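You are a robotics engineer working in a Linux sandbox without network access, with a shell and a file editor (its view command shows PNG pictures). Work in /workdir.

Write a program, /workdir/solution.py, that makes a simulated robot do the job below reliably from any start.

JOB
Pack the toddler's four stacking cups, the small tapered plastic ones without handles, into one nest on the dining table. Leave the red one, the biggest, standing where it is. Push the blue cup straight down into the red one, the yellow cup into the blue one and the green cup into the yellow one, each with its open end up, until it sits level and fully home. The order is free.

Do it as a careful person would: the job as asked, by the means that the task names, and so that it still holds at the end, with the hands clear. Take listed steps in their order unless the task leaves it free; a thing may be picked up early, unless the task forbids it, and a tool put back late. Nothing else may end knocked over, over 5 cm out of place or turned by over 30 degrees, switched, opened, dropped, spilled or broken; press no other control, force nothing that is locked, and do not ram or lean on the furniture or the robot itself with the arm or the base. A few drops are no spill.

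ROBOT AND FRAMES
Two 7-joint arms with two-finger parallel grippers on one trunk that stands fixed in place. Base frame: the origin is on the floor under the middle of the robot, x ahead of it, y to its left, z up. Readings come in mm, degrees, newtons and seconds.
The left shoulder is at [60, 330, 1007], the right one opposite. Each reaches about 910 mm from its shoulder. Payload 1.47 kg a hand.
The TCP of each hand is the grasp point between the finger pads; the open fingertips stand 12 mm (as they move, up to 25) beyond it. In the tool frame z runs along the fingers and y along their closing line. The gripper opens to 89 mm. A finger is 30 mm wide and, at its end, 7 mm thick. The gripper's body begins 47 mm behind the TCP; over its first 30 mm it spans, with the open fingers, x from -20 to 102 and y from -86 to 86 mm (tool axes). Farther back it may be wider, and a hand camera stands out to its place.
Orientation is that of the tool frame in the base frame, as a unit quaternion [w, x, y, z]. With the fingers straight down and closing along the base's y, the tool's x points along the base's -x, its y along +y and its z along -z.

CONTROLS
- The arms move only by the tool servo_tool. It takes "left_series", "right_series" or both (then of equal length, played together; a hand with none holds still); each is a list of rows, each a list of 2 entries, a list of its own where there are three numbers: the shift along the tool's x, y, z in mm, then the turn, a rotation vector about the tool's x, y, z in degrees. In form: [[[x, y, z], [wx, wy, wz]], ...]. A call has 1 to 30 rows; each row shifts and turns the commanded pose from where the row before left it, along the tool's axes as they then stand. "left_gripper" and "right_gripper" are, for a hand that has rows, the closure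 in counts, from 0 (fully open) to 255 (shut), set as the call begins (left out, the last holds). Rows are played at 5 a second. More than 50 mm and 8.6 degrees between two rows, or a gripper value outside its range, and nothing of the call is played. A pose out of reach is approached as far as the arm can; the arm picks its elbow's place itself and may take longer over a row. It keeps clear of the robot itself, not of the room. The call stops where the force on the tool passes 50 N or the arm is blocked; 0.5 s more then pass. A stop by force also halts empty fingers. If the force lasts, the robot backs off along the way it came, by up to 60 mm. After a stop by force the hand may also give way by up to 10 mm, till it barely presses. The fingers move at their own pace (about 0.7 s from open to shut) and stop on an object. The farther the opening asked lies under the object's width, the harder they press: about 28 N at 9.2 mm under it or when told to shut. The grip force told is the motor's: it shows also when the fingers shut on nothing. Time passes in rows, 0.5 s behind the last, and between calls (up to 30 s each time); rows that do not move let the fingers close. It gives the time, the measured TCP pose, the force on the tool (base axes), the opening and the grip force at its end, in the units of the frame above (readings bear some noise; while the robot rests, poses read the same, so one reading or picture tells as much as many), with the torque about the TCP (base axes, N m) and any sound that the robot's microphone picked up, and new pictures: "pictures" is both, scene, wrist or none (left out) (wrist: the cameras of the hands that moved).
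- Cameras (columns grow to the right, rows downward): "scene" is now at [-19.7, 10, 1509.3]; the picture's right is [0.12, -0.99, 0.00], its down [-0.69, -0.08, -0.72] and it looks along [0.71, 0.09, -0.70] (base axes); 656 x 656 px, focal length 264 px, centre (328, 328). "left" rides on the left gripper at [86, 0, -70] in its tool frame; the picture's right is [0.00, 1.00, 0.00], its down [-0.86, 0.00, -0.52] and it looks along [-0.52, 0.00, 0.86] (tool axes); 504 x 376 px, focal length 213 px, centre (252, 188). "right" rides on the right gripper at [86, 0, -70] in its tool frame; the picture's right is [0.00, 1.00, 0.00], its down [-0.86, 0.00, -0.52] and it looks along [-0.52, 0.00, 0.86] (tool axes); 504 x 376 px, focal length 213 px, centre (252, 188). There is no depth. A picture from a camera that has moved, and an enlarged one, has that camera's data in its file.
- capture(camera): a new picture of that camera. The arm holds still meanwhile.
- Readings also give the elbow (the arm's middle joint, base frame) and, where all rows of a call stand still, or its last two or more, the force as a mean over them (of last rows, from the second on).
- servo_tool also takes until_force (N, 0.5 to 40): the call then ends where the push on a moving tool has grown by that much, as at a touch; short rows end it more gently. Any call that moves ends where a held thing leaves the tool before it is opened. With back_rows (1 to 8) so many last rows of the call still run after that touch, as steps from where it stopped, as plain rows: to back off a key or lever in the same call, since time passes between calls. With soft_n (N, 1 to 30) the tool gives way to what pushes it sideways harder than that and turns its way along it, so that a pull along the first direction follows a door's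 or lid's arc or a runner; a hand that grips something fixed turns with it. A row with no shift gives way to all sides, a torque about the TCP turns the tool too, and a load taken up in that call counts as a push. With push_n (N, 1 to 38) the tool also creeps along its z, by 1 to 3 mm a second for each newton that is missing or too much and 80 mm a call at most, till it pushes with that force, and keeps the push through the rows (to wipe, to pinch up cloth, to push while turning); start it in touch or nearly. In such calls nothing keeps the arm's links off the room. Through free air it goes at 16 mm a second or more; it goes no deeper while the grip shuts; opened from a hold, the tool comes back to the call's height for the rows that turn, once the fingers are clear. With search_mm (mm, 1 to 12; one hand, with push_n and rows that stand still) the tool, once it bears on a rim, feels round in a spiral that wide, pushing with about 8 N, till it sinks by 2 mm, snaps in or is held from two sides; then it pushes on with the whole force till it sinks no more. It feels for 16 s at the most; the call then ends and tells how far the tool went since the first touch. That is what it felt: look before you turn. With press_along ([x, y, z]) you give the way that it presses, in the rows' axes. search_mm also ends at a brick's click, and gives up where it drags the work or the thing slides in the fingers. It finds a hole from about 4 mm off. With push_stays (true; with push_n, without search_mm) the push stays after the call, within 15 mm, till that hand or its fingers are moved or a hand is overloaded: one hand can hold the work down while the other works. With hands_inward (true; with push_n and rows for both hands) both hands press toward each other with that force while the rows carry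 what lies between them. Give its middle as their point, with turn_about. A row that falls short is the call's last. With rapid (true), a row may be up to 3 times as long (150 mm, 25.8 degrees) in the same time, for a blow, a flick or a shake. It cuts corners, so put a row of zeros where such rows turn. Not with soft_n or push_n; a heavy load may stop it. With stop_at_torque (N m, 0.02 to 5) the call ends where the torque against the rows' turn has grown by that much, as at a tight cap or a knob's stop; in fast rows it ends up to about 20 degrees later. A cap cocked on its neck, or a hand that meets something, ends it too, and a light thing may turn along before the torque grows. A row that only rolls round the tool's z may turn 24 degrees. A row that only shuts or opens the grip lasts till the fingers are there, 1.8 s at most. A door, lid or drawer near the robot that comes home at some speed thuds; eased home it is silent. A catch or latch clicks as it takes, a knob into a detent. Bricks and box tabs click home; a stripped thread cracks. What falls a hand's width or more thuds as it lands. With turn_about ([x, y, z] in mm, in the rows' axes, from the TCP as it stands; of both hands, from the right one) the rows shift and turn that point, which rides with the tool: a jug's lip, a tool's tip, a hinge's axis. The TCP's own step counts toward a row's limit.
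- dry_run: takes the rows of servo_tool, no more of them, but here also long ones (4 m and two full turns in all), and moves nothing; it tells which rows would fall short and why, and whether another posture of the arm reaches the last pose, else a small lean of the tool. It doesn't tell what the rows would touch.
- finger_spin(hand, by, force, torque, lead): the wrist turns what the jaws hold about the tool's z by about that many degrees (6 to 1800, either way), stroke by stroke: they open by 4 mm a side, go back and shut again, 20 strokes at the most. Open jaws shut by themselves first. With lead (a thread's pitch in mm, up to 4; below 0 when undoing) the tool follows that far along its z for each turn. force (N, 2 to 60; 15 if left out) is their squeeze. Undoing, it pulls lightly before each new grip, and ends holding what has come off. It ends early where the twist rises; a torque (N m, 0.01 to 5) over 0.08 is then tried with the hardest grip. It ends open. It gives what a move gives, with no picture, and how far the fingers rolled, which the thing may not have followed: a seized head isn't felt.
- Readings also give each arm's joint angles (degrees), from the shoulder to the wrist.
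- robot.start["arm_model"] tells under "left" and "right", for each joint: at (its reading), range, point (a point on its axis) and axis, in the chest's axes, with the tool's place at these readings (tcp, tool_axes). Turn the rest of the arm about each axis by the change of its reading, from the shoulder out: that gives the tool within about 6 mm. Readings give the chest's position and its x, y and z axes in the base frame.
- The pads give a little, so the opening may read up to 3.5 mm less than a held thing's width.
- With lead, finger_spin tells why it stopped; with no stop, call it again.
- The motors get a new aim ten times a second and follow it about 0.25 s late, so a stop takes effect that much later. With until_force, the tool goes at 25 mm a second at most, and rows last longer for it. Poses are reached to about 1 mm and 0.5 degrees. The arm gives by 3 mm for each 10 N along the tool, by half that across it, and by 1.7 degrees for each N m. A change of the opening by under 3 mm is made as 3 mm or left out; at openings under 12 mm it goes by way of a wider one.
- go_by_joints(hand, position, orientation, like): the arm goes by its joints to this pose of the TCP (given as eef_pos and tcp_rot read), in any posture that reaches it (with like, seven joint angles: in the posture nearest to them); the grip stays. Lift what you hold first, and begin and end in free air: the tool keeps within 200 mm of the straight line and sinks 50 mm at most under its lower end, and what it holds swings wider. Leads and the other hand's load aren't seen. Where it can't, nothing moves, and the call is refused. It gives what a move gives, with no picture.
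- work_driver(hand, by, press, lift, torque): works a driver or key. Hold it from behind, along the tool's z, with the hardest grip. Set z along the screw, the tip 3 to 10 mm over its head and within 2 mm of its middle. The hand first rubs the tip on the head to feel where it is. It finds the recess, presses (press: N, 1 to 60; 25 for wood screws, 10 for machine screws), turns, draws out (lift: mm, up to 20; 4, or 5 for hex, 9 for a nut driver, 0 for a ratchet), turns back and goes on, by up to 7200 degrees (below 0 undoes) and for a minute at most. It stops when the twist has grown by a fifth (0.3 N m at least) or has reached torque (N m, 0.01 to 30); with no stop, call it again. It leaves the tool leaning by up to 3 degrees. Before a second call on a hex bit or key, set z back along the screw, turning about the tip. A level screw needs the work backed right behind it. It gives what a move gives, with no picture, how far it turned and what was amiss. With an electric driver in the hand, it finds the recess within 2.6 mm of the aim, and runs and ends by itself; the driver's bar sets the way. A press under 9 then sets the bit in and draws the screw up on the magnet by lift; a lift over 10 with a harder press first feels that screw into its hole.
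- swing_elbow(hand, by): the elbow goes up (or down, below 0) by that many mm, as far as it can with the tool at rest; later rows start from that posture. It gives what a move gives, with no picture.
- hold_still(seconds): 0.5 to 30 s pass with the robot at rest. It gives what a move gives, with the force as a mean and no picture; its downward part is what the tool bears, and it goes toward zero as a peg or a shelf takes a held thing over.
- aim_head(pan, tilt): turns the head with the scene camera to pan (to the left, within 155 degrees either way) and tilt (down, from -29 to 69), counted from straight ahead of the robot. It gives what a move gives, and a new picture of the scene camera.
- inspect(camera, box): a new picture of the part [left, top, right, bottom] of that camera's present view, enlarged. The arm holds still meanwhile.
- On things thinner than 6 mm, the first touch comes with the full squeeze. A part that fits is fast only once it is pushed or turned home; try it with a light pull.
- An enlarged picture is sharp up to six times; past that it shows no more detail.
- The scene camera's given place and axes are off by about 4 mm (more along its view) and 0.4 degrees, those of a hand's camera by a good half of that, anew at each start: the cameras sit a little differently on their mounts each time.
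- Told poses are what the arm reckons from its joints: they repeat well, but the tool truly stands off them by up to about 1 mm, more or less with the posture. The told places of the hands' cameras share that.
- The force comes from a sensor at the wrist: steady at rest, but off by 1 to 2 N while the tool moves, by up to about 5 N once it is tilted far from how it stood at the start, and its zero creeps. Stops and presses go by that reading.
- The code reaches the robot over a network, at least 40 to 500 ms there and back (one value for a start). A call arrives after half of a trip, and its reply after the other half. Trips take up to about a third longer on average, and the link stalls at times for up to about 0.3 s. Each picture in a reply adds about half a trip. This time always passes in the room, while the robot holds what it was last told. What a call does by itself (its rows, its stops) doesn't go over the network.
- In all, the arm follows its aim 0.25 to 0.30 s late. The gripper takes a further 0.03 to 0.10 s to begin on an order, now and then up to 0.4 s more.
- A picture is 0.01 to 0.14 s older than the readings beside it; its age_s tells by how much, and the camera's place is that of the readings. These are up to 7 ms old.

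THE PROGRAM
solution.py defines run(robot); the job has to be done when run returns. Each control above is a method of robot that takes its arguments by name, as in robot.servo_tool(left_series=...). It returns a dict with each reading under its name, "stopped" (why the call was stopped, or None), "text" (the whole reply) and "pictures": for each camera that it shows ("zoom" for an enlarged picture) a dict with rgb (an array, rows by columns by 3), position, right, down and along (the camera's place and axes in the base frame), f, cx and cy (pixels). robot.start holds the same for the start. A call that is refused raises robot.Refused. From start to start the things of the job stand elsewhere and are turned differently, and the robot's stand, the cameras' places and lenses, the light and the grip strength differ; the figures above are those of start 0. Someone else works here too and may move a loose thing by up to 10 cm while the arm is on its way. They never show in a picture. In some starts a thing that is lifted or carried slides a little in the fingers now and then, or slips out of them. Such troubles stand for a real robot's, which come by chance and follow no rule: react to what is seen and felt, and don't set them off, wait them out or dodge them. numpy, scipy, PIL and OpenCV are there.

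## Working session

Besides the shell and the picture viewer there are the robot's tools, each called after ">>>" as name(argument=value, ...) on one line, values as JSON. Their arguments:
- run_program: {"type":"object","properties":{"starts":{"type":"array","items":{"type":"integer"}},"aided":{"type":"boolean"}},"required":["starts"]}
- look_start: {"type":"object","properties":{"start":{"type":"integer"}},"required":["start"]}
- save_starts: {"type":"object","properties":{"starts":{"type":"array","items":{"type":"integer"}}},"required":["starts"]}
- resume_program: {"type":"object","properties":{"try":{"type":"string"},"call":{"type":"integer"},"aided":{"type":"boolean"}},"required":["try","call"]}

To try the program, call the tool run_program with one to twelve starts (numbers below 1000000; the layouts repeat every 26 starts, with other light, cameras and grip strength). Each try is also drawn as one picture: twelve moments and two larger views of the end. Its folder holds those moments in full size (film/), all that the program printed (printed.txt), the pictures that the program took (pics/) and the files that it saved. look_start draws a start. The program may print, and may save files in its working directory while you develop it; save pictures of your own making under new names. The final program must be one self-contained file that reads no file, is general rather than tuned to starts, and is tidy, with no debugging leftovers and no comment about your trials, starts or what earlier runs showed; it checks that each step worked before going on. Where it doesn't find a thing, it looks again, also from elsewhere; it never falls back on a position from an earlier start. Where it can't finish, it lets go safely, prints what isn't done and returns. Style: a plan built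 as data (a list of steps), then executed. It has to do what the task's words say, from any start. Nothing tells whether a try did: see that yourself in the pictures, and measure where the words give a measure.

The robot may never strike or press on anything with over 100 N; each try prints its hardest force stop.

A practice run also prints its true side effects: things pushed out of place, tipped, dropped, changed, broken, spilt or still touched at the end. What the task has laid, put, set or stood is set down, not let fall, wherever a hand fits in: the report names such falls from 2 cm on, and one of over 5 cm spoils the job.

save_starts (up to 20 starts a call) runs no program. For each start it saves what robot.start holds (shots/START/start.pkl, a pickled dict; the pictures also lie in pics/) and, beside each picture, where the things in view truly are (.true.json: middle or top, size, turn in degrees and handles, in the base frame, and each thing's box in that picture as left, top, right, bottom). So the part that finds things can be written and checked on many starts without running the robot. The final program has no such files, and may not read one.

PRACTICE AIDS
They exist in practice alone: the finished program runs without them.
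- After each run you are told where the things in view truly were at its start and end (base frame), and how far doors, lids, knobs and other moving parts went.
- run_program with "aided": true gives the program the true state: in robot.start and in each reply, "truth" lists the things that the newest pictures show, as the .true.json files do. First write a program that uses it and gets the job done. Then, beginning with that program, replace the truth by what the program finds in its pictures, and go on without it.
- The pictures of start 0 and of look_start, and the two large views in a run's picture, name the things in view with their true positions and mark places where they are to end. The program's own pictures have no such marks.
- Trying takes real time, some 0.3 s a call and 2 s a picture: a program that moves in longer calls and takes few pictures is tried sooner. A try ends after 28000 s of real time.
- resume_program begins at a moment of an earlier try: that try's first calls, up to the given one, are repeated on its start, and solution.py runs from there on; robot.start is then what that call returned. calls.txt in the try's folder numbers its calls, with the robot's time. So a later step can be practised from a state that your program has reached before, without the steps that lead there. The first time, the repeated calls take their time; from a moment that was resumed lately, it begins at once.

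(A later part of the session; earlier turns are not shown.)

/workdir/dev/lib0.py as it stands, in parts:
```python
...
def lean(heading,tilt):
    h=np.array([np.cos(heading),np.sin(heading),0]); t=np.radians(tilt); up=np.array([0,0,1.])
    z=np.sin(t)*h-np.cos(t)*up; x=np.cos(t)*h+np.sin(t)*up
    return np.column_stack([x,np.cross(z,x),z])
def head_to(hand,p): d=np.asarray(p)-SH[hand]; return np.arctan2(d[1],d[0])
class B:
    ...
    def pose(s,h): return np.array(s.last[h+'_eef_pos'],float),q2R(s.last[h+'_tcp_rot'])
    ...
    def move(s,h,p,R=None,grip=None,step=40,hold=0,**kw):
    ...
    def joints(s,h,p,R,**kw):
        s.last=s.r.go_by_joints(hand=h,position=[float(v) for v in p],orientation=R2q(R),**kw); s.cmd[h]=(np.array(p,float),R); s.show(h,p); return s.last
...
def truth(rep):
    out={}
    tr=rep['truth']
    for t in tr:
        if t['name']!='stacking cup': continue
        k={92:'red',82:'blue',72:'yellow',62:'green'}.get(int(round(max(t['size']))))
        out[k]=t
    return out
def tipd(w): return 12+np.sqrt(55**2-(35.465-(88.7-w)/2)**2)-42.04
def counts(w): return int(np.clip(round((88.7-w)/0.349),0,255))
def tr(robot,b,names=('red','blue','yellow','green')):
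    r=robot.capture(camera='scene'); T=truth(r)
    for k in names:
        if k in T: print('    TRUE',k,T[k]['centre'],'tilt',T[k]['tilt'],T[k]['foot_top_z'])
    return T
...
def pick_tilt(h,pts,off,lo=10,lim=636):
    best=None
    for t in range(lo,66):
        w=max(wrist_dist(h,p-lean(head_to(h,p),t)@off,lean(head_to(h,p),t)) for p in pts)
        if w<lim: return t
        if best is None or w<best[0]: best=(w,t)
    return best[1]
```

>>> run_program(starts=[0], aided=true)

```text
start 0: the program ran to its end; ended at 97 s after 57 calls; force stops 0; side effects: none; picture: runs/007_start0/film.png
truly, at the start (base frame, mm): stacking cup middle [603.0, -15.0, 775.0], turned -28.0 degrees; stacking cup middle [784.0, -85.0, 778.0], turned -2.0 degrees; stacking cup middle [886.0, 173.0, 772.0], turned 150.0 degrees; stacking cup middle [734.0, 30.0, 769.0], turned -2.0 degrees
truly, at the end (base frame, mm): stacking cup middle [603.0, -13.0, 775.0], turned -28.0 degrees; stacking cup middle [784.0, -85.0, 778.0], turned -2.0 degrees; stacking cup middle [603.0, -13.0, 778.0], turned 117.0 degrees; stacking cup middle [602.0, -13.0, 782.0], turned -12.0 degrees
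truly, parts that move: lunch box lid turns from 0 (shut) to 130 (open) degrees: -0 at the start, -0 to -0 on the way, -0 at the end
5.6, 2.3] stop None
left t 79.9 aim [603.  -14.  768.2] at [603.3, -14.6, 794.9] F [0.0, -0.3, 0.3] T [0.04, 0.01, 0.0] w 0.0 gf 21.3 J [28.8, 44.8, 4.9, 81.0, -4.2, 54.2, 2.4] stop stopped in row 7 (left hand): the force on the tool changed by as much as was asked; the commanded pose now lies on the row's line, as far along as the tool got
     ["stopped in row 7 (left hand): the force on the tool changed by as much as was asked; the commanded pose now lies on the row's line, as far along as the tool got"]
left t 81.5 aim [603.3 -14.6 789.9] at [603.8, -14.3, 791.9] F [-0.9, -0.2, 2.8] T [0.06, 0.02, 0.02] w 0.0 gf 22.2 J [28.7, 45.0, 4.9, 81.2, -4.2, 53.7, 2.3] stop None
left t 83.1 aim [603.3 -14.6 784.9] at [604.9, -14.8, 791.8] F [-1.9, 1.7, 9.3] T [0.04, 0.07, 0.03] w 0.0 gf 22.2 J [28.8, 45.1, 4.9, 81.1, -4.3, 53.4, 2.4] stop None
left t 84.7 aim [603.3 -14.6 779.9] at [605.6, -15.4, 791.7] F [-3.4, 2.7, 14.8] T [0.08, 0.12, 0.03] w 0.0 gf 22.1 J [28.8, 45.2, 4.8, 81.0, -4.3, 53.3, 2.5] stop None
left t 86.3 aim [603.3 -14.6 774.9] at [606.5, -16.2, 791.6] F [-4.4, 2.8, 20.9] T [0.11, 0.1, 0.08] w 0.0 gf 21.7 J [28.8, 45.3, 4.8, 80.9, -4.3, 52.9, 2.6] stop None
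left t 87.9 aim [603.3 -14.6 769.9] at [607.7, -17.0, 791.2] F [-6.1, 4.3, 27.4] T [0.09, 0.15, 0.1] w 0.0 gf 22.3 J [28.8, 45.4, 4.8, 80.8, -4.3, 52.6, 2.6] stop None
left t 89.5 aim [603.3 -14.6 764.9] at [609.0, -17.8, 791.0] F [-7.8, 4.5, 33.6] T [0.23, 0.18, 0.12] w 0.0 gf 22.3 J [28.8, 45.7, 4.8, 80.6, -4.3, 52.5, 2.6] stop None
left t 91.1 aim [603.3 -14.6 759.9] at [610.4, -18.5, 791.0] F [-8.7, 5.7, 38.4] T [0.11, 0.16, 0.09] w 0.0 gf 22.0 J [28.8, 45.9, 4.8, 80.3, -4.4, 52.4, 2.6] stop None
    TRUE green [611.0, -18.0, 782.0] tilt 2 [762.0, 801.0]
    TRUE yellow [611.0, -19.0, 778.0] tilt 0 [756.0, 800.0]
left t 93.5 aim [603.3 -14.6 894.9] at [602.7, -13.5, 895.2] F [0.7, 0.2, 0.0] T [-0.03, 0.11, 0.0] w 0.0 gf 21.1 J [28.4, 37.9, 5.7, 75.4, -3.7, 66.8, 1.8] stop None
    TRUE green [602.0, -13.0, 782.0] tilt 1 [762.0, 801.0]
    TRUE yellow [603.0, -13.0, 778.0] tilt 0 [756.0, 800.0]
left t 96.3 aim [503.3  85.4 964.9] at [503.1, 86.0, 965.8] F [0.3, -0.2, 0.3] T [0.03, 0.05, 0.01] w 88.7 gf 0.0 J [23.3, 6.8, 5.8, 109.0, -0.7, 64.1, -3.2] stop None
    TRUE red [784.0, -85.0, 778.0] tilt 0 [750.0, 806.0]
    TRUE blue [603.0, -13.0, 775.0] tilt 0 [750.0, 800.0]
    TRUE yellow [603.0, -13.0, 778.0] tilt 0 [756.0, 800.0]
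    TRUE green [602.0, -13.0, 782.0] tilt 1 [762.0, 801.0]
```

```bash
cd /workdir; d=$(ls -d runs/* | tail -1); echo $d; cat $d/printed.txt | sed 's/ T \[[^]]*\]//; s/stop None//; s/ J \[[^]]*\]//' | grep -v '"stopped in row' | cut -c1-150
```

```text
runs/007_start0
tilt 36
left t 3.5 aim [884.7 173.3 922.7] at [884.8, 173.8, 922.4] F [0.3, 0.3, -0.4] w 88.7 gf 0.0 
left t 5.0 aim [884.7 173.3 852.7] at [884.3, 172.8, 852.2] F [-0.1, 0.1, -1.3] w 88.7 gf 0.1 
{'name': 'stacking cup', 'centre': [886.0, 173.0, 772.0], 'size': [72.0, 72.0, 44.0], 'yaw': 150.0, 'tilt': 0, 'foot_top_z': [750.0, 794.0]}
left t 6.6 aim [884.7 173.3 832.7] at [884.5, 173.3, 832.5] F [0.1, -0.2, -0.9] w 88.7 gf 0.0 
left t 8.8 aim [884.7 173.3 802.7] at [884.5, 173.8, 802.4] F [0.0, -0.1, -0.7] w 88.7 gf 0.1 
left t 10.9 aim [884.7 173.3 802.7] at [884.6, 173.5, 803.1] F [-0.1, -0.1, -0.6] w 67.2 gf 17.9 
left t 12.8 aim [884.7 173.3 892.7] at [884.6, 174.0, 892.5] F [0.2, -0.1, -0.6] w 67.2 gf 18.4 
left t 15.6 aim [601.9 -14.3 888.7] at [601.4, -12.9, 888.2] F [-0.3, 0.2, -0.6] w 67.2 gf 17.8 
left t 17.6 aim [601.9 -14.3 838.7] at [601.4, -14.3, 838.2] F [-0.3, 0.1, -0.1] w 67.2 gf 18.0 
left t 20.0 aim [601.9 -14.3 808.7] at [602.0, -13.8, 823.7] F [-0.2, -0.1, 0.8] w 67.2 gf 18.1 stop stopped in row 8 (left hand): the force on the to
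    TRUE yellow [604.0, -15.0, 792.0] tilt 0 [771.0, 814.0]
    TRUE blue [604.0, -15.0, 775.0] tilt 0 [750.0, 800.0]
left t 22.6 aim [602.  -13.8 824.7] at [602.1, -14.1, 824.7] F [-0.3, 0.0, -0.7] w 78.0 gf 0.1 
left t 24.4 aim [602.  -13.8 913.7] at [601.2, -14.4, 913.9] F [-0.4, -0.3, -0.8] w 78.0 gf 0.1 
    TRUE yellow [604.0, -15.0, 784.0] tilt 0 [762.0, 806.0]
    TRUE blue [604.0, -15.0, 775.0] tilt 0 [750.0, 800.0]
left t 27.4 aim [602.  -13.8 913.7] at [601.5, -14.5, 913.7] F [-0.3, -0.2, -0.3] w 0.0 gf 20.7 
left t 29.4 aim [603.  -15.  844.2] at [602.8, -15.1, 845.0] F [0.2, -0.1, 0.3] w 0.0 gf 19.7 
left t 31.1 aim [603.  -15.  804.2] at [602.7, -14.8, 804.0] F [0.0, -0.1, 0.1] w 0.0 gf 20.4 
left t 33.5 aim [603.  -15.  764.2] at [602.6, -14.8, 789.9] F [-0.1, 0.2, 0.3] w 0.0 gf 20.7 stop stopped in row 7 (left hand): the force on the tool
left t 35.1 aim [602.6 -14.8 784.9] at [603.6, -15.9, 789.9] F [-1.5, 0.7, 6.7] w 0.0 gf 22.1 
left t 36.7 aim [602.6 -14.8 779.9] at [604.8, -16.4, 789.6] F [-3.1, 1.8, 13.1] w 0.0 gf 21.7 
left t 38.2 aim [602.6 -14.8 774.9] at [605.7, -17.1, 789.3] F [-4.9, 2.2, 19.4] w 0.0 gf 21.7 
left t 39.8 aim [602.6 -14.8 769.9] at [606.7, -17.7, 789.3] F [-6.1, 3.3, 26.4] w 0.0 gf 22.5 
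left t 41.4 aim [602.6 -14.8 764.9] at [607.8, -18.4, 789.2] F [-6.5, 3.1, 31.5] w 0.0 gf 22.0 
left t 43.0 aim [602.6 -14.8 759.9] at [608.4, -18.7, 788.8] F [-8.8, 5.1, 38.3] w 0.0 gf 22.3 
    TRUE yellow [610.0, -19.0, 783.0] tilt 1 [760.0, 805.0]
    TRUE blue [609.0, -18.0, 775.0] tilt 0 [750.0, 800.0]
left t 45.4 aim [602.6 -14.8 894.9] at [602.3, -14.6, 894.9] F [0.1, 0.1, -0.4] w 0.0 gf 20.2 
    TRUE yellow [603.0, -14.0, 782.0] tilt 0 [760.0, 804.0]
    TRUE blue [603.0, -14.0, 775.0] tilt 0 [750.0, 800.0]
left t 48.0 aim [502.6  85.2 964.9] at [502.4, 84.9, 965.3] F [-0.3, -0.1, 0.2] w 88.7 gf 0.0 
    TRUE red [784.0, -85.0, 778.0] tilt 0 [750.0, 806.0]
    TRUE blue [603.0, -14.0, 775.0] tilt 0 [750.0, 800.0]
    TRUE yellow [603.0, -14.0, 782.0] tilt 0 [760.0, 804.0]
    TRUE green [734.0, 30.0, 769.0] tilt 0 [750.0, 788.0]
tilt 10
left t 51.1 aim [736.   29.1 918.9] at [735.7, 29.3, 918.5] F [0.1, -0.2, -0.2] w 88.7 gf 0.1 
left t 52.4 aim [736.   29.1 848.9] at [736.3, 29.2, 849.9] F [0.0, 0.0, 0.4] w 88.7 gf 0.0 
{'name': 'stacking cup', 'centre': [734.0, 30.0, 769.0], 'size': [62.0, 62.0, 38.0], 'yaw': -2.0, 'tilt': 0, 'foot_top_z': [750.0, 788.0]}
left t 53.9 aim [736.   29.1 828.9] at [735.3, 28.7, 828.4] F [0.1, -0.3, -0.6] w 88.7 gf 0.1 
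left t 56.1 aim [736.   29.1 798.9] at [736.0, 29.1, 798.7] F [0.2, 0.1, -0.2] w 88.7 gf 0.1 
left t 58.6 aim [736.   29.1 798.9] at [736.1, 29.1, 798.9] F [-0.1, -0.1, 0.0] w 57.1 gf 18.3 
left t 60.6 aim [736.   29.1 888.9] at [735.7, 29.3, 889.5] F [-0.2, -0.4, 0.3] w 57.1 gf 18.3 
left t 62.5 aim [604.8 -15.1 894.9] at [604.7, -15.3, 895.1] F [-0.3, -0.3, -0.1] w 57.1 gf 18.3 
left t 64.5 aim [604.8 -15.1 844.9] at [604.4, -15.4, 844.4] F [-0.2, -0.1, -0.2] w 57.1 gf 18.1 
left t 67.0 aim [604.8 -15.1 814.9] at [604.7, -15.0, 827.2] F [0.0, -0.3, -0.2] w 57.1 gf 18.9 stop stopped in row 8 (left hand): the force on the to
    TRUE green [603.0, -14.0, 797.0] tilt 0 [778.0, 816.0]
    TRUE yellow [603.0, -14.0, 782.0] tilt 1 [760.0, 805.0]
left t 69.5 aim [604.7 -15.  828.2] at [605.0, -15.2, 828.3] F [0.0, -0.5, -0.4] w 68.0 gf 0.0 
left t 71.5 aim [604.7 -15.  917.2] at [605.1, -15.1, 917.8] F [0.0, -0.3, 0.1] w 68.0 gf 0.0 
    TRUE green [603.0, -14.0, 786.0] tilt 1 [767.0, 806.0]
    TRUE yellow [603.0, -13.0, 782.0] tilt 0 [760.0, 804.0]
left t 74.4 aim [604.7 -15.  917.2] at [605.0, -15.1, 917.5] F [-0.1, -0.1, -0.2] w 0.0 gf 21.1 
left t 75.8 aim [603.  -14.  848.2] at [603.4, -14.2, 849.1] F [-0.3, -0.3, 0.3] w 0.0 gf 20.8 
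left t 77.6 aim [603.  -14.  808.2] at [603.2, -14.4, 808.8] F [-0.2, -0.1, 0.3] w 0.0 gf 20.8 
left t 79.9 aim [603.  -14.  768.2] at [603.3, -14.6, 794.9] F [0.0, -0.3, 0.3] w 0.0 gf 21.3 stop stopped in row 7 (left hand): the force on the tool
left t 81.5 aim [603.3 -14.6 789.9] at [603.8, -14.3, 791.9] F [-0.9, -0.2, 2.8] w 0.0 gf 22.2 
left t 83.1 aim [603.3 -14.6 784.9] at [604.9, -14.8, 791.8] F [-1.9, 1.7, 9.3] w 0.0 gf 22.2 
left t 84.7 aim [603.3 -14.6 779.9] at [605.6, -15.4, 791.7] F [-3.4, 2.7, 14.8] w 0.0 gf 22.1 
left t 86.3 aim [603.3 -14.6 774.9] at [606.5, -16.2, 791.6] F [-4.4, 2.8, 20.9] w 0.0 gf 21.7 
left t 87.9 aim [603.3 -14.6 769.9] at [607.7, -17.0, 791.2] F [-6.1, 4.3, 27.4] w 0.0 gf 22.3 
left t 89.5 aim [603.3 -14.6 764.9] at [609.0, -17.8, 791.0] F [-7.8, 4.5, 33.6] w 0.0 gf 22.3 
left t 91.1 aim [603.3 -14.6 759.9] at [610.4, -18.5, 791.0] F [-8.7, 5.7, 38.4] w 0.0 gf 22.0 
    TRUE green [611.0, -18.0, 782.0] tilt 2 [762.0, 801.0]
    TRUE yellow [611.0, -19.0, 778.0] tilt 0 [756.0, 800.0]
left t 93.5 aim [603.3 -14.6 894.9] at [602.7, -13.5, 895.2] F [0.7, 0.2, 0.0] w 0.0 gf 21.1 
    TRUE green [602.0, -13.0, 782.0] tilt 1 [762.0, 801.0]
    TRUE yellow [603.0, -13.0, 778.0] tilt 0 [756.0, 800.0]
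left t 96.3 aim [503.3  85.4 964.9] at [503.1, 86.0, 965.8] F [0.3, -0.2, 0.3] w 88.7 gf 0.0 
    TRUE red [784.0, -85.0, 778.0] tilt 0 [750.0, 806.0]
    TRUE blue [603.0, -13.0, 775.0] tilt 0 [750.0, 800.0]
    TRUE yellow [603.0, -13.0, 778.0] tilt 0 [756.0, 800.0]
    TRUE green [602.0, -13.0, 782.0] tilt 1 [762.0, 801.0]
```

```bash
cd /workdir; sed -n 1,20p runs/007_start0/calls.txt; cat > dev/e5.py <<'E'
def run(robot):
    b=B(robot); h='left'
    T=tr(robot,b); print(T['yellow']['yaw'],T['blue']['yaw'])
    c=np.array(T['yellow']['centre']); c[2]=T['yellow']['foot_top_z'][1]
    hd=head_to(h,c); R=lean(hd,0)
    p=c+[0,0,tipd(40)-14]
    b.move(h,p+[0,0,50],R,grip=counts(25))
    b.move(h,p,R,step=10,until_force=4)
    b.move(h,p,R,grip=counts(55),hold=4,pictures='wrist')
    b.move(h,p+[0,0,12],R,step=5)
    T=tr(robot,b,['yellow','blue'])
    for a in range(0,50,5):
        R=lean(hd+np.radians(a),0)
        b.move(h,p+[0,0,10],R,step=5)
        b.move(h,p+[0,0,-12],R,step=1,until_force=3)
        T=tr(robot,b,['yellow','blue']); print('   yaw',a,T['yellow']['yaw'],T['blue']['yaw'])
        b.move(h,p+[0,0,10],R,step=5)
E
cat dev/lib0.py dev/e5.py > solution.py
```

```text
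1 3.5 s go_by_joints
2 5.0 s servo_tool
3 6.6 s servo_tool
4 8.8 s servo_tool
5 10.9 s servo_tool
6 12.8 s servo_tool
7 15.6 s servo_tool
8 17.6 s servo_tool
9 20.0 s servo_tool
10 20.4 s capture
11 22.6 s servo_tool
12 24.4 s servo_tool
13 24.8 s capture
14 27.4 s servo_tool
15 29.4 s servo_tool
16 31.1 s servo_tool
17 33.5 s servo_tool
18 35.1 s servo_tool
19 36.7 s servo_tool
20 38.2 s servo_tool
```

>>> resume_program(try="007_start0", call=13, aided=true)

```text
start 0: the program ran to its end; ended at 113 s after 46 calls; force stops 0; side effects: toycup is still touched; picture: runs/008_start0/film.png
truly, at the start (base frame, mm): stacking cup middle [603.0, -15.0, 775.0], turned -28.0 degrees; stacking cup middle [784.0, -85.0, 778.0], turned -2.0 degrees; stacking cup middle [886.0, 173.0, 772.0], turned 150.0 degrees; stacking cup middle [734.0, 30.0, 769.0], turned -2.0 degrees
truly, at the end (base frame, mm): stacking cup middle [603.0, -14.0, 775.0], turned -25.0 degrees; stacking cup middle [784.0, -85.0, 778.0], turned -2.0 degrees; stacking cup middle [603.0, -14.0, 795.0], turned 169.0 degrees; stacking cup middle [734.0, 30.0, 769.0], turned -2.0 degrees; mug middle [962.0, -204.0, 798.0], turned -50.0 degrees
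truly, parts that move: lunch box lid turns from 0 (shut) to 130 (open) degrees: -0 at the start, -0 to -0 on the way, -0 at the end
on the row's line, as far along as the tool got
     ["stopped in row 17 (left hand): the force on the tool changed by as much as was asked; the commanded pose now lies on the row's line, as far along as the tool got"]
    TRUE yellow [603.0, -15.0, 782.0] tilt 0 [760.0, 803.0]
    TRUE blue [603.0, -15.0, 775.0] tilt 0 [750.0, 800.0]
   yaw 35 160.0 -25.0
left t 97.1 aim [604.  -15.  825.8] at [603.8, -14.4, 825.8] F [-0.1, -0.2, -0.7] T [0.04, 0.0, -0.01] w 55.3 gf 0.1 J [51.1, 45.7, -26.8, 78.8, 21.8, 60.7, 23.3] stop None
left t 98.3 aim [604.  -15.  825.8] at [604.2, -14.5, 825.3] F [-0.1, 0.3, -0.2] T [-0.05, 0.0, 0.0] w 55.3 gf 0.1 J [51.5, 45.9, -27.5, 78.8, 22.5, 60.8, 27.7] stop None
left t 103.2 aim [604.  -15.  803.8] at [604.3, -15.0, 808.7] F [0.3, -0.1, 0.6] T [-0.01, 0.01, 0.01] w 55.6 gf 0.1 J [51.2, 47.3, -26.8, 79.2, 22.9, 59.0, 27.4] stop stopped in row 20 (left hand): the force on the tool changed by as much as was asked; the commanded pose now lies on the row's line, as far along as the tool got
     ["stopped in row 20 (left hand): the force on the tool changed by as much as was asked; the commanded pose now lies on the row's line, as far along as the tool got"]
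    TRUE yellow [604.0, -15.0, 778.0] tilt 0 [757.0, 800.0]
    TRUE blue [604.0, -15.0, 775.0] tilt 0 [750.0, 800.0]
   yaw 40 164.0 -26.0
left t 105.7 aim [604.  -15.  825.8] at [603.6, -15.3, 826.0] F [-0.1, -0.3, -0.4] T [0.04, -0.01, 0.0] w 55.6 gf 0.0 J [51.6, 45.7, -27.4, 78.9, 22.0, 60.6, 28.3] stop None
left t 106.8 aim [604.  -15.  825.8] at [603.9, -14.9, 825.8] F [0.0, 0.2, -0.6] T [-0.02, 0.0, 0.01] w 55.6 gf 0.0 J [52.1, 46.0, -28.2, 78.8, 22.7, 60.7, 33.1] stop None
left t 111.0 aim [604.  -15.  803.8] at [604.3, -14.9, 813.3] F [0.2, -0.2, 0.6] T [0.01, 0.02, 0.0] w 55.6 gf 0.0 J [51.8, 47.0, -27.6, 79.2, 23.0, 59.4, 32.9] stop stopped in row 16 (left hand): the force on the tool changed by as much as was asked; the commanded pose now lies on the row's line, as far along as the tool got
     ["stopped in row 16 (left hand): the force on the tool changed by as much as was asked; the commanded pose now lies on the row's line, as far along as the tool got"]
    TRUE yellow [604.0, -14.0, 783.0] tilt 0 [761.0, 805.0]
    TRUE blue [604.0, -14.0, 775.0] tilt 0 [750.0, 800.0]
   yaw 45 170.0 -25.0
left t 113.2 aim [604.  -15.  825.8] at [603.8, -14.5, 826.4] F [0.2, -0.1, -0.1] T [0.0, 0.04, 0.0] w 55.6 gf 0.1 J [51.9, 45.8, -27.8, 78.9, 22.3, 60.7, 32.8] stop None
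```

```bash
cd /workdir; cat > dev/pp.sh <<'E'
d=$(ls -d runs/* | tail -1); echo $d; cat $d/printed.txt | sed 's/ T \[[^]]*\]//; s/stop None//; s/ J \[[^]]*\]//; s/stop stopped in row \([0-9]*\) ([a-z]* hand): the force on the tool changed.*/TOUCH/' | grep -v '"stopped in row.*as was asked' | cut -c1-220
E
sh dev/pp.sh
```

```text
runs/008_start0
    TRUE red [784.0, -85.0, 778.0] tilt 0 [750.0, 806.0]
    TRUE blue [604.0, -15.0, 775.0] tilt 0 [750.0, 800.0]
    TRUE yellow [604.0, -15.0, 784.0] tilt 0 [762.0, 806.0]
    TRUE green [734.0, 30.0, 769.0] tilt 0 [750.0, 788.0]
124.0 -27.0
left t 27.7 aim [604.  -15.  865.8] at [604.8, -14.9, 865.5] F [-0.2, 0.2, -0.1] w 24.5 gf 0.1 
left t 30.6 aim [604.  -15.  815.8] at [603.6, -15.2, 815.2] F [0.0, -0.2, -0.1] w 24.5 gf 0.1 
left t 33.3 aim [604.  -15.  815.8] at [603.5, -15.1, 814.8] F [-0.3, -0.2, 0.0] w 55.6 gf 0.1 
left t 35.0 aim [604.  -15.  827.8] at [604.2, -14.6, 827.7] F [0.0, -0.3, -0.3] w 55.6 gf 0.1 
    TRUE yellow [604.0, -14.0, 797.0] tilt 0 [775.0, 819.0]
    TRUE blue [603.0, -15.0, 775.0] tilt 0 [750.0, 800.0]
left t 36.9 aim [604.  -15.  825.8] at [604.2, -14.6, 825.0] F [0.2, -0.1, -0.1] w 55.6 gf 0.1 
left t 41.0 aim [604.  -15.  803.8] at [604.3, -15.0, 813.3] F [0.3, 0.1, 0.9] w 55.6 gf 0.2 TOUCH
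    TRUE yellow [605.0, -15.0, 783.0] tilt 0 [761.0, 805.0]
    TRUE blue [604.0, -15.0, 775.0] tilt 0 [750.0, 800.0]
   yaw 0 124.0 -27.0
left t 43.2 aim [604.  -15.  825.8] at [604.2, -15.0, 826.0] F [0.2, 0.1, -0.4] w 55.6 gf 0.0 
left t 44.4 aim [604.  -15.  825.8] at [604.5, -14.6, 825.7] F [0.2, -0.2, -0.3] w 55.6 gf 0.0 
left t 48.2 aim [604.  -15.  803.8] at [604.1, -15.4, 814.9] F [0.2, 0.1, 0.8] w 55.6 gf 0.1 TOUCH
    TRUE yellow [604.0, -15.0, 785.0] tilt 0 [763.0, 807.0]
    TRUE blue [604.0, -15.0, 775.0] tilt 0 [750.0, 800.0]
   yaw 5 129.0 -26.0
left t 50.5 aim [604.  -15.  825.8] at [603.6, -14.6, 826.4] F [0.1, 0.0, -0.4] w 55.6 gf 0.2 
left t 51.7 aim [604.  -15.  825.8] at [603.7, -14.4, 825.9] F [0.2, 0.0, -0.1] w 55.6 gf 0.0 
left t 55.5 aim [604.  -15.  803.8] at [604.1, -15.0, 815.3] F [-0.2, 0.1, 1.0] w 55.6 gf 0.0 TOUCH
    TRUE yellow [604.0, -15.0, 785.0] tilt 1 [763.0, 807.0]
    TRUE blue [604.0, -14.0, 775.0] tilt 0 [750.0, 800.0]
   yaw 10 134.0 -26.0
left t 57.7 aim [604.  -15.  825.8] at [603.5, -14.4, 825.3] F [-0.4, -0.2, -0.3] w 55.6 gf 0.1 
left t 58.9 aim [604.  -15.  825.8] at [603.6, -14.6, 825.3] F [0.0, 0.0, -0.4] w 55.6 gf 0.1 
left t 63.2 aim [604.  -15.  803.8] at [604.2, -14.4, 812.5] F [0.1, -0.5, 0.6] w 55.6 gf 0.1 TOUCH
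    TRUE yellow [604.0, -14.0, 782.0] tilt 1 [760.0, 804.0]
    TRUE blue [604.0, -14.0, 775.0] tilt 0 [750.0, 800.0]
   yaw 15 139.0 -26.0
left t 65.4 aim [604.  -15.  825.8] at [603.4, -15.5, 825.2] F [0.1, -0.1, -0.3] w 55.6 gf 0.1 
left t 66.6 aim [604.  -15.  825.8] at [603.6, -15.6, 825.2] F [0.0, -0.4, -0.3] w 55.6 gf 0.2 
left t 71.4 aim [604.  -15.  803.8] at [604.0, -15.6, 809.4] F [-0.1, -0.3, 0.7] w 55.6 gf 0.1 TOUCH
    TRUE yellow [604.0, -15.0, 779.0] tilt 0 [757.0, 801.0]
    TRUE blue [604.0, -15.0, 775.0] tilt 0 [750.0, 800.0]
   yaw 20 145.0 -25.0
left t 73.8 aim [604.  -15.  825.8] at [603.7, -14.5, 825.2] F [0.1, -0.6, -0.3] w 55.6 gf 0.0 
left t 75.0 aim [604.  -15.  825.8] at [603.7, -14.6, 825.3] F [-0.1, -0.4, -0.3] w 55.6 gf 0.0 
left t 79.5 aim [604.  -15.  803.8] at [603.9, -14.9, 811.5] F [0.3, -0.2, 0.8] w 55.6 gf 0.1 TOUCH
    TRUE yellow [604.0, -14.0, 781.0] tilt 1 [759.0, 803.0]
    TRUE blue [604.0, -14.0, 775.0] tilt 0 [750.0, 800.0]
   yaw 25 149.0 -25.0
left t 81.8 aim [604.  -15.  825.8] at [603.7, -14.8, 826.2] F [-0.1, -0.2, -0.2] w 55.6 gf 0.1 
left t 83.0 aim [604.  -15.  825.8] at [603.5, -14.7, 825.5] F [0.0, -0.2, 0.0] w 55.6 gf 0.0 
left t 87.2 aim [604.  -15.  803.8] at [603.8, -15.0, 812.9] F [0.2, -0.2, 0.6] w 55.6 gf 0.0 TOUCH
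    TRUE yellow [604.0, -15.0, 782.0] tilt 1 [760.0, 805.0]
    TRUE blue [604.0, -14.0, 775.0] tilt 0 [750.0, 800.0]
   yaw 30 154.0 -25.0
left t 89.4 aim [604.  -15.  825.8] at [603.9, -14.8, 825.9] F [-0.3, -0.3, -0.1] w 55.6 gf 0.0 
left t 90.6 aim [604.  -15.  825.8] at [603.9, -14.9, 826.1] F [0.0, -0.1, -0.3] w 55.6 gf 0.1 
left t 94.9 aim [604.  -15.  803.8] at [603.8, -15.3, 812.0] F [0.2, -0.1, 0.6] w 55.6 gf 0.0 TOUCH
    TRUE yellow [603.0, -15.0, 782.0] tilt 0 [760.0, 803.0]
    TRUE blue [603.0, -15.0, 775.0] tilt 0 [750.0, 800.0]
   yaw 35 160.0 -25.0
left t 97.1 aim [604.  -15.  825.8] at [603.8, -14.4, 825.8] F [-0.1, -0.2, -0.7] w 55.3 gf 0.1 
left t 98.3 aim [604.  -15.  825.8] at [604.2, -14.5, 825.3] F [-0.1, 0.3, -0.2] w 55.3 gf 0.1 
left t 103.2 aim [604.  -15.  803.8] at [604.3, -15.0, 808.7] F [0.3, -0.1, 0.6] w 55.6 gf 0.1 TOUCH
    TRUE yellow [604.0, -15.0, 778.0] tilt 0 [757.0, 800.0]
    TRUE blue [604.0, -15.0, 775.0] tilt 0 [750.0, 800.0]
   yaw 40 164.0 -26.0
left t 105.7 aim [604.  -15.  825.8] at [603.6, -15.3, 826.0] F [-0.1, -0.3, -0.4] w 55.6 gf 0.0 
left t 106.8 aim [604.  -15.  825.8] at [603.9, -14.9, 825.8] F [0.0, 0.2, -0.6] w 55.6 gf 0.0 
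left t 111.0 aim [604.  -15.  803.8] at [604.3, -14.9, 813.3] F [0.2, -0.2, 0.6] w 55.6 gf 0.0 TOUCH
    TRUE yellow [604.0, -14.0, 783.0] tilt 0 [761.0, 805.0]
    TRUE blue [604.0, -14.0, 775.0] tilt 0 [750.0, 800.0]
   yaw 45 170.0 -25.0
left t 113.2 aim [604.  -15.  825.8] at [603.8, -14.5, 826.4] F [0.2, -0.1, -0.1] w 55.6 gf 0.1 
```

```bash
cd /workdir; f=$(ls runs/008_start0/pics/*_left.png | tail -1); python3 -c "
import cv2,sys
cv2.imwrite('dev/v.png',cv2.resize(cv2.imread('$f'),None,fx=2.2,fy=2.2,interpolation=cv2.INTER_CUBIC))"
cat > dev/e5.py <<'E'
def scan(robot,b,h,k,o,w,angles,tilt=0):
    T=tr(robot,b,[k,o])
    c=np.array(T[k]['centre']); c[2]=T[k]['foot_top_z'][1]
    hd=head_to(h,c); R=lean(hd,0)
    p=c+[0,0,tipd(40)-16]
    b.move(h,p+[0,0,50],R,grip=counts(w-25))
    b.move(h,p,R,step=10,until_force=4)
    for ww in (w-15,w-10,w-5,w,w+5): b.move(h,p,R,grip=counts(ww),hold=2)
    b.move(h,p+[0,0,8],R,step=5)
    T=tr(robot,b,[k,o]); dz=T[k]['foot_top_z'][0]-b.pose(h)[0][2]
    show=b.show; b.show=lambda *a:None
    top=p+[0,0,8]
    for a in angles:
        R0=b.cmd[h][1]; R=lean(hd+np.radians(a),0)
        b.move(h,top,R0,step=10)
        b.move(h,top,R,step=10)
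        b.move(h,top+[0,0,-26],R,step=1.5,until_force=2.5)
        s=f"a {a} foot {b.pose(h)[0][2]+dz:.1f} xy {b.pose(h)[0][:2]} F {b.last[h+'_ft_force']} w {b.last[h+'_grip_width']}"
        if a%6==0:
            T=truth(robot.capture(camera=h)); s+=f" rel {T[k]['yaw']-T[o]['yaw']} {T[k]['foot_top_z']} tilt {T[k]['tilt']} oy {T[o]['yaw']}"
        print(s)
    b.show=show
def run(robot):
    b=B(robot); h='left'
    scan(robot,b,h,'yellow','blue',55,range(-30,62,2))
E
cat dev/lib0.py dev/e5.py > solution.py
```

```text
(no output)
```

View /workdir/dev/v.png

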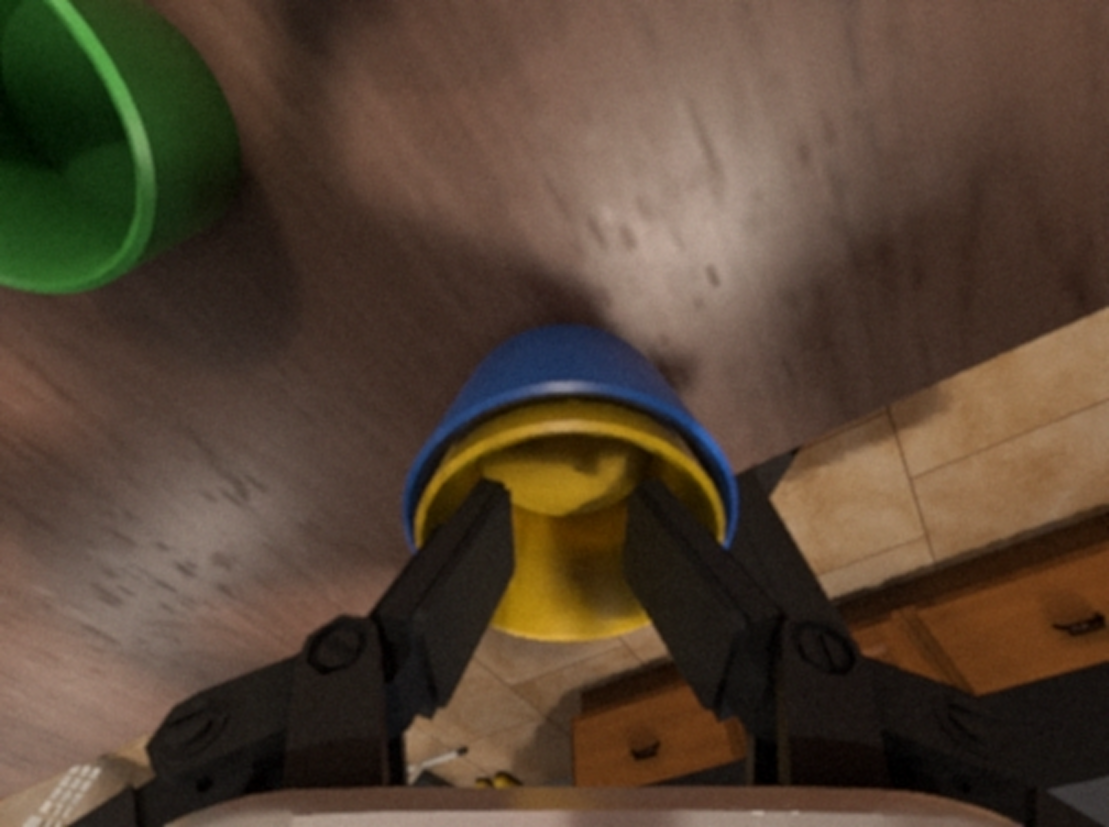

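>>> resume_program(try="007_start0", call=13, aided=true)

```text
start 0: the program ran to its end; ended at 243 s after 164 calls; force stops 0; side effects: toycup is still touched; picture: runs/009_start0/film.png
truly, at the start (base frame, mm): stacking cup middle [603.0, -15.0, 775.0], turned -28.0 degrees; stacking cup middle [784.0, -85.0, 778.0], turned -2.0 degrees; stacking cup middle [886.0, 173.0, 772.0], turned 150.0 degrees; stacking cup middle [734.0, 30.0, 769.0], turned -2.0 degrees
truly, at the end (base frame, mm): stacking cup middle [609.0, -19.0, 775.0], turned -30.0 degrees; stacking cup middle [784.0, -85.0, 778.0], turned -2.0 degrees; stacking cup middle [609.0, -19.0, 778.0], turned 95.0 degrees; mug middle [962.0, -204.0, 798.0], turned -50.0 degrees
0
a -6 foot 771.0 xy [603.9 -14.2] F [0.1, -0.2, 0.7] w 60.0 rel 125.0 [756.0, 800.0] tilt 0 oy -29.0
a -4 foot 771.1 xy [604.1 -15.5] F [-0.1, 0.0, 0.3] w 60.0
a -2 foot 771.3 xy [604.1 -15.1] F [-0.1, 0.0, 0.5] w 60.0
a 0 foot 771.0 xy [604.2 -15. ] F [-0.6, -0.2, 0.8] w 60.0 rel 125.0 [756.0, 800.0] tilt 0 oy -29.0
a 2 foot 771.4 xy [604.  -15.3] F [0.0, -0.2, 0.8] w 60.0
a 4 foot 771.3 xy [604.1 -14.6] F [-0.3, 0.1, 0.7] w 60.0
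a 6 foot 771.3 xy [603.9 -15.2] F [0.2, -0.3, 0.5] w 60.0 rel 125.0 [756.0, 800.0] tilt 0 oy -29.0
a 8 foot 771.0 xy [603.9 -14.9] F [0.2, 0.2, 0.4] w 60.0
a 10 foot 771.2 xy [604.3 -15.1] F [-0.4, 0.0, 0.3] w 60.0
a 12 foot 771.1 xy [603.2 -14.7] F [-0.1, 0.0, 0.6] w 60.0 rel 125.0 [756.0, 800.0] tilt 0 oy -29.0
a 14 foot 771.3 xy [604.6 -14.8] F [-0.3, -0.3, 0.6] w 60.0
a 16 foot 771.2 xy [604.  -14.8] F [0.1, -0.1, 0.4] w 60.0
a 18 foot 771.2 xy [604.  -16.2] F [-0.4, 0.2, 0.5] w 60.0 rel 125.0 [756.0, 800.0] tilt 0 oy -29.0
a 20 foot 771.0 xy [604.2 -14.4] F [0.1, -0.3, 0.3] w 60.0
a 22 foot 771.1 xy [603.7 -15.2] F [0.0, -0.1, 0.3] w 60.0
a 24 foot 771.1 xy [604.2 -14.7] F [-0.1, -0.3, 0.3] w 60.0 rel 125.0 [756.0, 800.0] tilt 0 oy -30.0
a 26 foot 771.3 xy [604.1 -15.3] F [0.0, 0.0, 0.3] w 59.7
a 28 foot 771.0 xy [604.  -14.6] F [0.3, -0.2, 0.5] w 60.0
a 30 foot 771.1 xy [603.9 -14.8] F [-0.4, 0.1, 0.6] w 60.0 rel 125.0 [756.0, 800.0] tilt 0 oy -30.0
a 32 foot 771.1 xy [604. -15.] F [0.2, 0.1, 0.2] w 60.0
a 34 foot 771.5 xy [604.1 -15.6] F [-0.1, -0.3, 0.5] w 59.7
a 36 foot 771.1 xy [603.3 -14.7] F [-0.2, -0.4, 0.5] w 60.0 rel 125.0 [756.0, 800.0] tilt 0 oy -30.0
a 38 foot 771.2 xy [604.2 -15.1] F [-0.2, -0.2, 0.5] w 59.7
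a 40 foot 771.2 xy [604.4 -14.8] F [-0.5, -0.4, 1.0] w 60.0
a 42 foot 771.2 xy [603.7 -15.5] F [-0.1, -0.4, 0.7] w 60.0 rel 125.0 [756.0, 800.0] tilt 0 oy -30.0
a 44 foot 771.3 xy [604.  -14.8] F [0.1, -0.1, 0.5] w 59.7
a 46 foot 771.3 xy [604.4 -15.3] F [-0.2, 0.2, 1.0] w 60.0
a 48 foot 771.1 xy [603.9 -14.7] F [-0.1, 0.1, 0.6] w 59.7 rel 125.0 [756.0, 800.0] tilt 0 oy -30.0
a 50 foot 771.1 xy [604.4 -14.9] F [0.0, -0.3, 0.3] w 60.0
a 52 foot 771.3 xy [603.5 -15.2] F [0.1, -0.2, 0.4] w 59.7
a 54 foot 771.1 xy [604.  -15.2] F [-0.1, -0.6, 0.3] w 60.0 rel 125.0 [756.0, 800.0] tilt 0 oy -30.0
a 56 foot 771.3 xy [604.2 -14.5] F [0.2, -0.2, 0.5] w 60.0
a 58 foot 771.0 xy [603.5 -14.7] F [-0.1, -0.2, 0.5] w 60.0
a 60 foot 771.1 xy [603.9 -15.1] F [-0.1, 0.2, 0.6] w 59.7 rel 125.0 [756.0, 800.0] tilt 0 oy -30.0
```

```bash
cd /workdir; sh dev/pp.sh | head -30; ls runs/009_start0/pics/*left.png | head -4;  python3 -c "
import cv2,glob,numpy as np
fs=sorted(glob.glob('runs/009_start0/pics/*_left.png'))
cv2.imwrite('dev/v.png',cv2.resize(np.hstack([cv2.imread(fs[0]),cv2.imread(fs[3])]),None,fx=1.8,fy=1.8,interpolation=cv2.INTER_CUBIC))"
```

```text
runs/009_start0
    TRUE yellow [604.0, -15.0, 784.0] tilt 0 [762.0, 806.0]
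    TRUE blue [604.0, -15.0, 775.0] tilt 0 [750.0, 800.0]
left t 27.7 aim [604.  -15.  863.8] at [604.3, -15.3, 863.7] F [-0.2, 0.0, -0.2] w 29.9 gf 0.1 
left t 30.6 aim [604.  -15.  813.8] at [603.7, -15.2, 812.8] F [0.1, -0.1, -0.2] w 29.9 gf 0.1 
left t 32.5 aim [604.  -15.  813.8] at [603.6, -15.2, 812.6] F [-0.2, -0.2, 0.1] w 39.6 gf 0.0 
left t 34.3 aim [604.  -15.  813.8] at [603.8, -15.2, 813.8] F [0.3, -0.2, -0.1] w 45.2 gf 0.1 
left t 36.1 aim [604.  -15.  813.8] at [603.7, -15.2, 813.6] F [-0.2, -0.2, -0.1] w 50.3 gf 0.1 
left t 38.5 aim [604.  -15.  813.8] at [603.7, -15.3, 813.5] F [0.3, -0.1, -0.1] w 55.6 gf 0.2 
left t 40.8 aim [604.  -15.  813.8] at [603.8, -15.3, 813.5] F [0.2, 0.0, -0.2] w 61.2 gf 0.0 
left t 42.2 aim [604.  -15.  821.8] at [604.4, -15.1, 820.5] F [-0.1, -0.2, -0.3] w 61.2 gf 0.1 
    TRUE yellow [604.0, -15.0, 793.0] tilt 0 [771.0, 816.0]
    TRUE blue [603.0, -15.0, 775.0] tilt 0 [750.0, 800.0]
a -30 foot 758.9 xy [604.3 -15.1] F [-0.1, 0.0, 0.0] w 61.2 rel 125.0 [756.0, 800.0] tilt 0 oy -29.0
a -28 foot 771.2 xy [604.5 -15.4] F [-0.4, 0.1, 0.7] w 60.0
a -26 foot 770.9 xy [603.8 -13.9] F [-0.1, 0.0, 0.5] w 60.0
a -24 foot 771.4 xy [603.7 -15.6] F [-0.5, -0.2, 1.1] w 59.7 rel 125.0 [756.0, 800.0] tilt 0 oy -29.0
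a -22 foot 771.3 xy [604.1 -15.2] F [-0.5, 0.1, 1.2] w 60.0
a -20 foot 771.2 xy [604.3 -15.3] F [-0.1, -0.6, 0.9] w 59.7
a -18 foot 771.3 xy [603.7 -14.7] F [0.0, -0.1, 0.8] w 60.0 rel 125.0 [756.0, 800.0] tilt 0 oy -30.0
a -16 foot 771.1 xy [603.7 -14.9] F [0.1, -0.2, 0.6] w 60.0
a -14 foot 771.1 xy [603.9 -15.2] F [-0.3, -0.2, 0.5] w 60.0
a -12 foot 771.0 xy [604.3 -14.9] F [0.0, -0.1, 0.5] w 60.0 rel 125.0 [756.0, 800.0] tilt 0 oy -29.0
a -10 foot 771.2 xy [604.5 -15.1] F [-0.1, -0.2, 0.6] w 60.0
a -8 foot 771.4 xy [603.5 -15.1] F [-0.1, 0.1, 0.7] w 60.0
a -6 foot 771.0 xy [603.9 -14.2] F [0.1, -0.2, 0.7] w 60.0 rel 125.0 [756.0, 800.0] tilt 0 oy -29.0
a -4 foot 771.1 xy [604.1 -15.5] F [-0.1, 0.0, 0.3] w 60.0
a -2 foot 771.3 xy [604.1 -15.1] F [-0.1, 0.0, 0.5] w 60.0
a 0 foot 771.0 xy [604.2 -15. ] F [-0.6, -0.2, 0.8] w 60.0 rel 125.0 [756.0, 800.0] tilt 0 oy -29.0
a 2 foot 771.4 xy [604.  -15.3] F [0.0, -0.2, 0.8] w 60.0
runs/009_start0/pics/036_left.png
runs/009_start0/pics/048_left.png
runs/009_start0/pics/060_left.png
runs/009_start0/pics/073_left.png
```

View /workdir/dev/v.png

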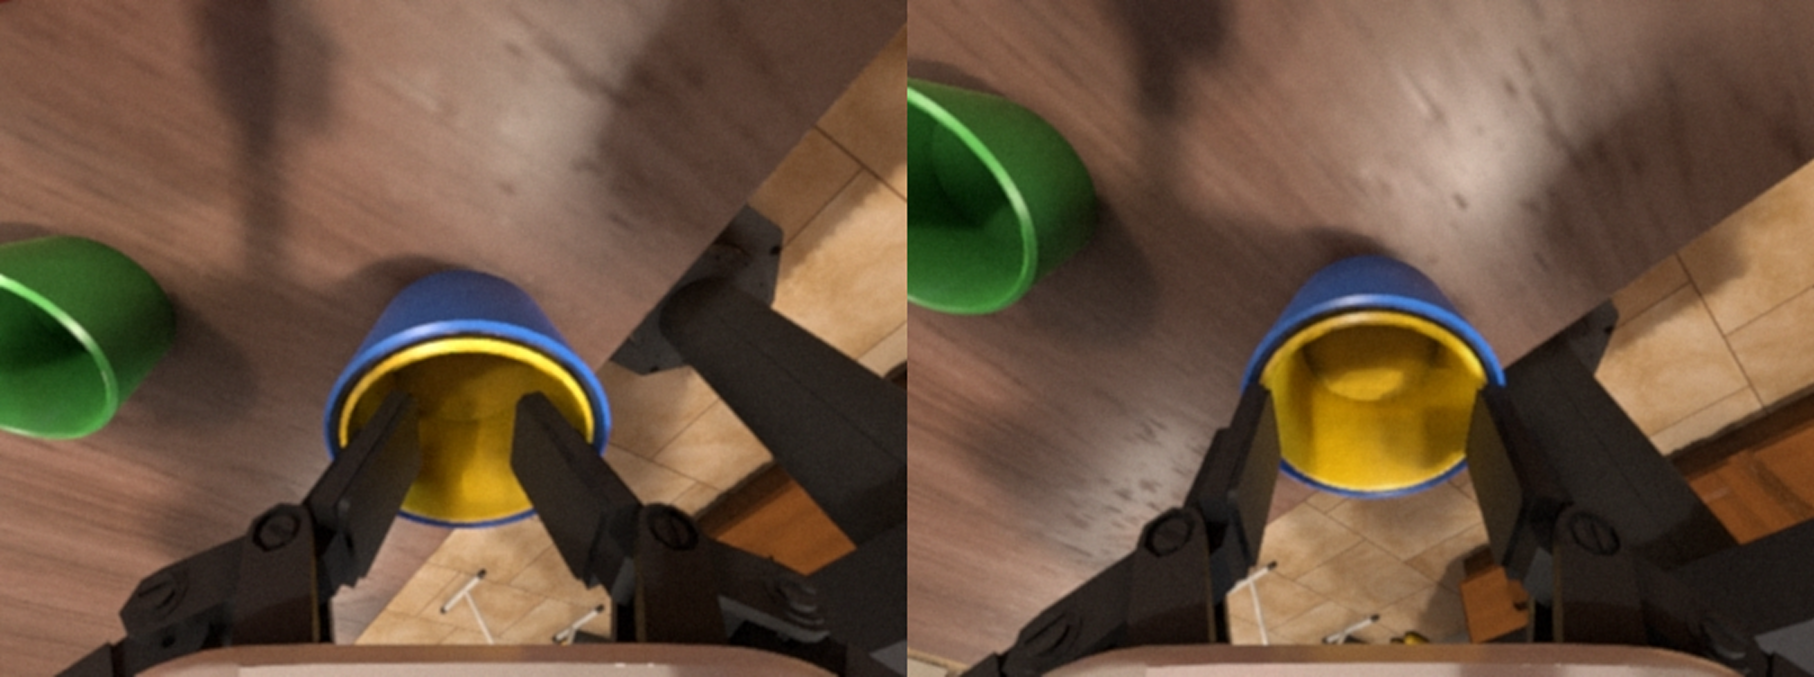

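```bash
cd /workdir; cat > dev/e6.py <<'E'
D={'red':92,'blue':82,'yellow':72,'green':62}
def nest(robot,b,h,T,k,o):
    c=np.array(T[k]['centre']); c[2]=T[k]['foot_top_z'][1]
    r=np.array(T[o]['centre']); r[2]=T[o]['foot_top_z'][1]
    off=np.array([-4,0,tipd(D[k])-10])
    tilt=pick_tilt(h,[c,c+[0,0,80],r,r+[0,0,80]],off); print('tilt',tilt)
    R=lean(head_to(h,c),tilt); p=c-R@off
    b.joints(h,p+[0,0,120],R)
    for i in range(2):
        b.move(h,p+[0,0,40],R,grip=0,pictures='wrist')
        T.update(truth(b.last)); c[:2]=T[k]['centre'][:2]; p=c-R@off
    b.move(h,p+[0,0,30],R,grip=0)
    b.move(h,p,R,step=10,until_force=6)
    b.move(h,p,R,grip=counts(D[k]-9),hold=4)
    b.move(h,p+[0,0,90],R)
    R=lean(head_to(h,r),tilt); p=r-R@off
    b.move(h,p+[0,0,80],R)
    b.move(h,p+[0,0,30],R,step=15)
    b.move(h,p+[0,0,0],R,step=3,until_force=3)
    p,_=b.pose(h)
    b.move(h,p+[0,0,1],R,grip=counts(D[k]+6),hold=4)
    b.move(h,p+[0,0,70],R)
def scan(robot,b,h,k,o,n=16,da=3):
    w=D[k]-17
    T=truth(robot.capture(camera=h))
    c=np.array(T[k]['centre']); c[2]=T[k]['foot_top_z'][1]
    hd=head_to(h,c); R=lean(hd,0)
    b.move(h,c+[0,0,tipd(40)+40],R,grip=counts(w-25))
    show=b.show; b.show=lambda *a:None
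    for i in range(n):
        print(k,'rel',(T[k]['yaw']-T[o]['yaw'])%360,'mod',(T[k]['yaw']-T[o]['yaw'])%22.5,'h',T[k]['foot_top_z'][0]-T[o]['foot_top_z'][0],T[k]['centre'],T[k]['foot_top_z'],'tilt',T[k]['tilt'],'outer',T[o]['centre'],T[o]['yaw'])
        c=np.array(T[k]['centre']); c[2]=T[k]['foot_top_z'][1]
        p=c+[0,0,tipd(40)-18]
        b.move(h,p,R,step=20)
        b.move(h,p,R,grip=counts(w),hold=2)
        q=p+[0,0,max(3,T[o]['foot_top_z'][0]+14-T[k]['foot_top_z'][0])]
        R2=lean(hd+np.radians(da),0)
        b.move(h,q,R,step=4)
        b.move(h,q,R2)
        b.move(h,q,R2,grip=counts(w-25),hold=2,pictures='wrist')
        T=truth(b.last)
    b.show=show
    b.move(h,q+[0,0,100],R)
def run(robot):
    b=B(robot); h='left'
    T=truth(robot.start)
    for k,o in (('blue','red'),('yellow','blue'),('green','yellow')):
        nest(robot,b,h,T,k,o)
        scan(robot,b,h,k,o)
        T.update(truth(robot.capture(camera=h)))
E
cat dev/lib0.py dev/e6.py > solution.py
```

```text
(no output)
```

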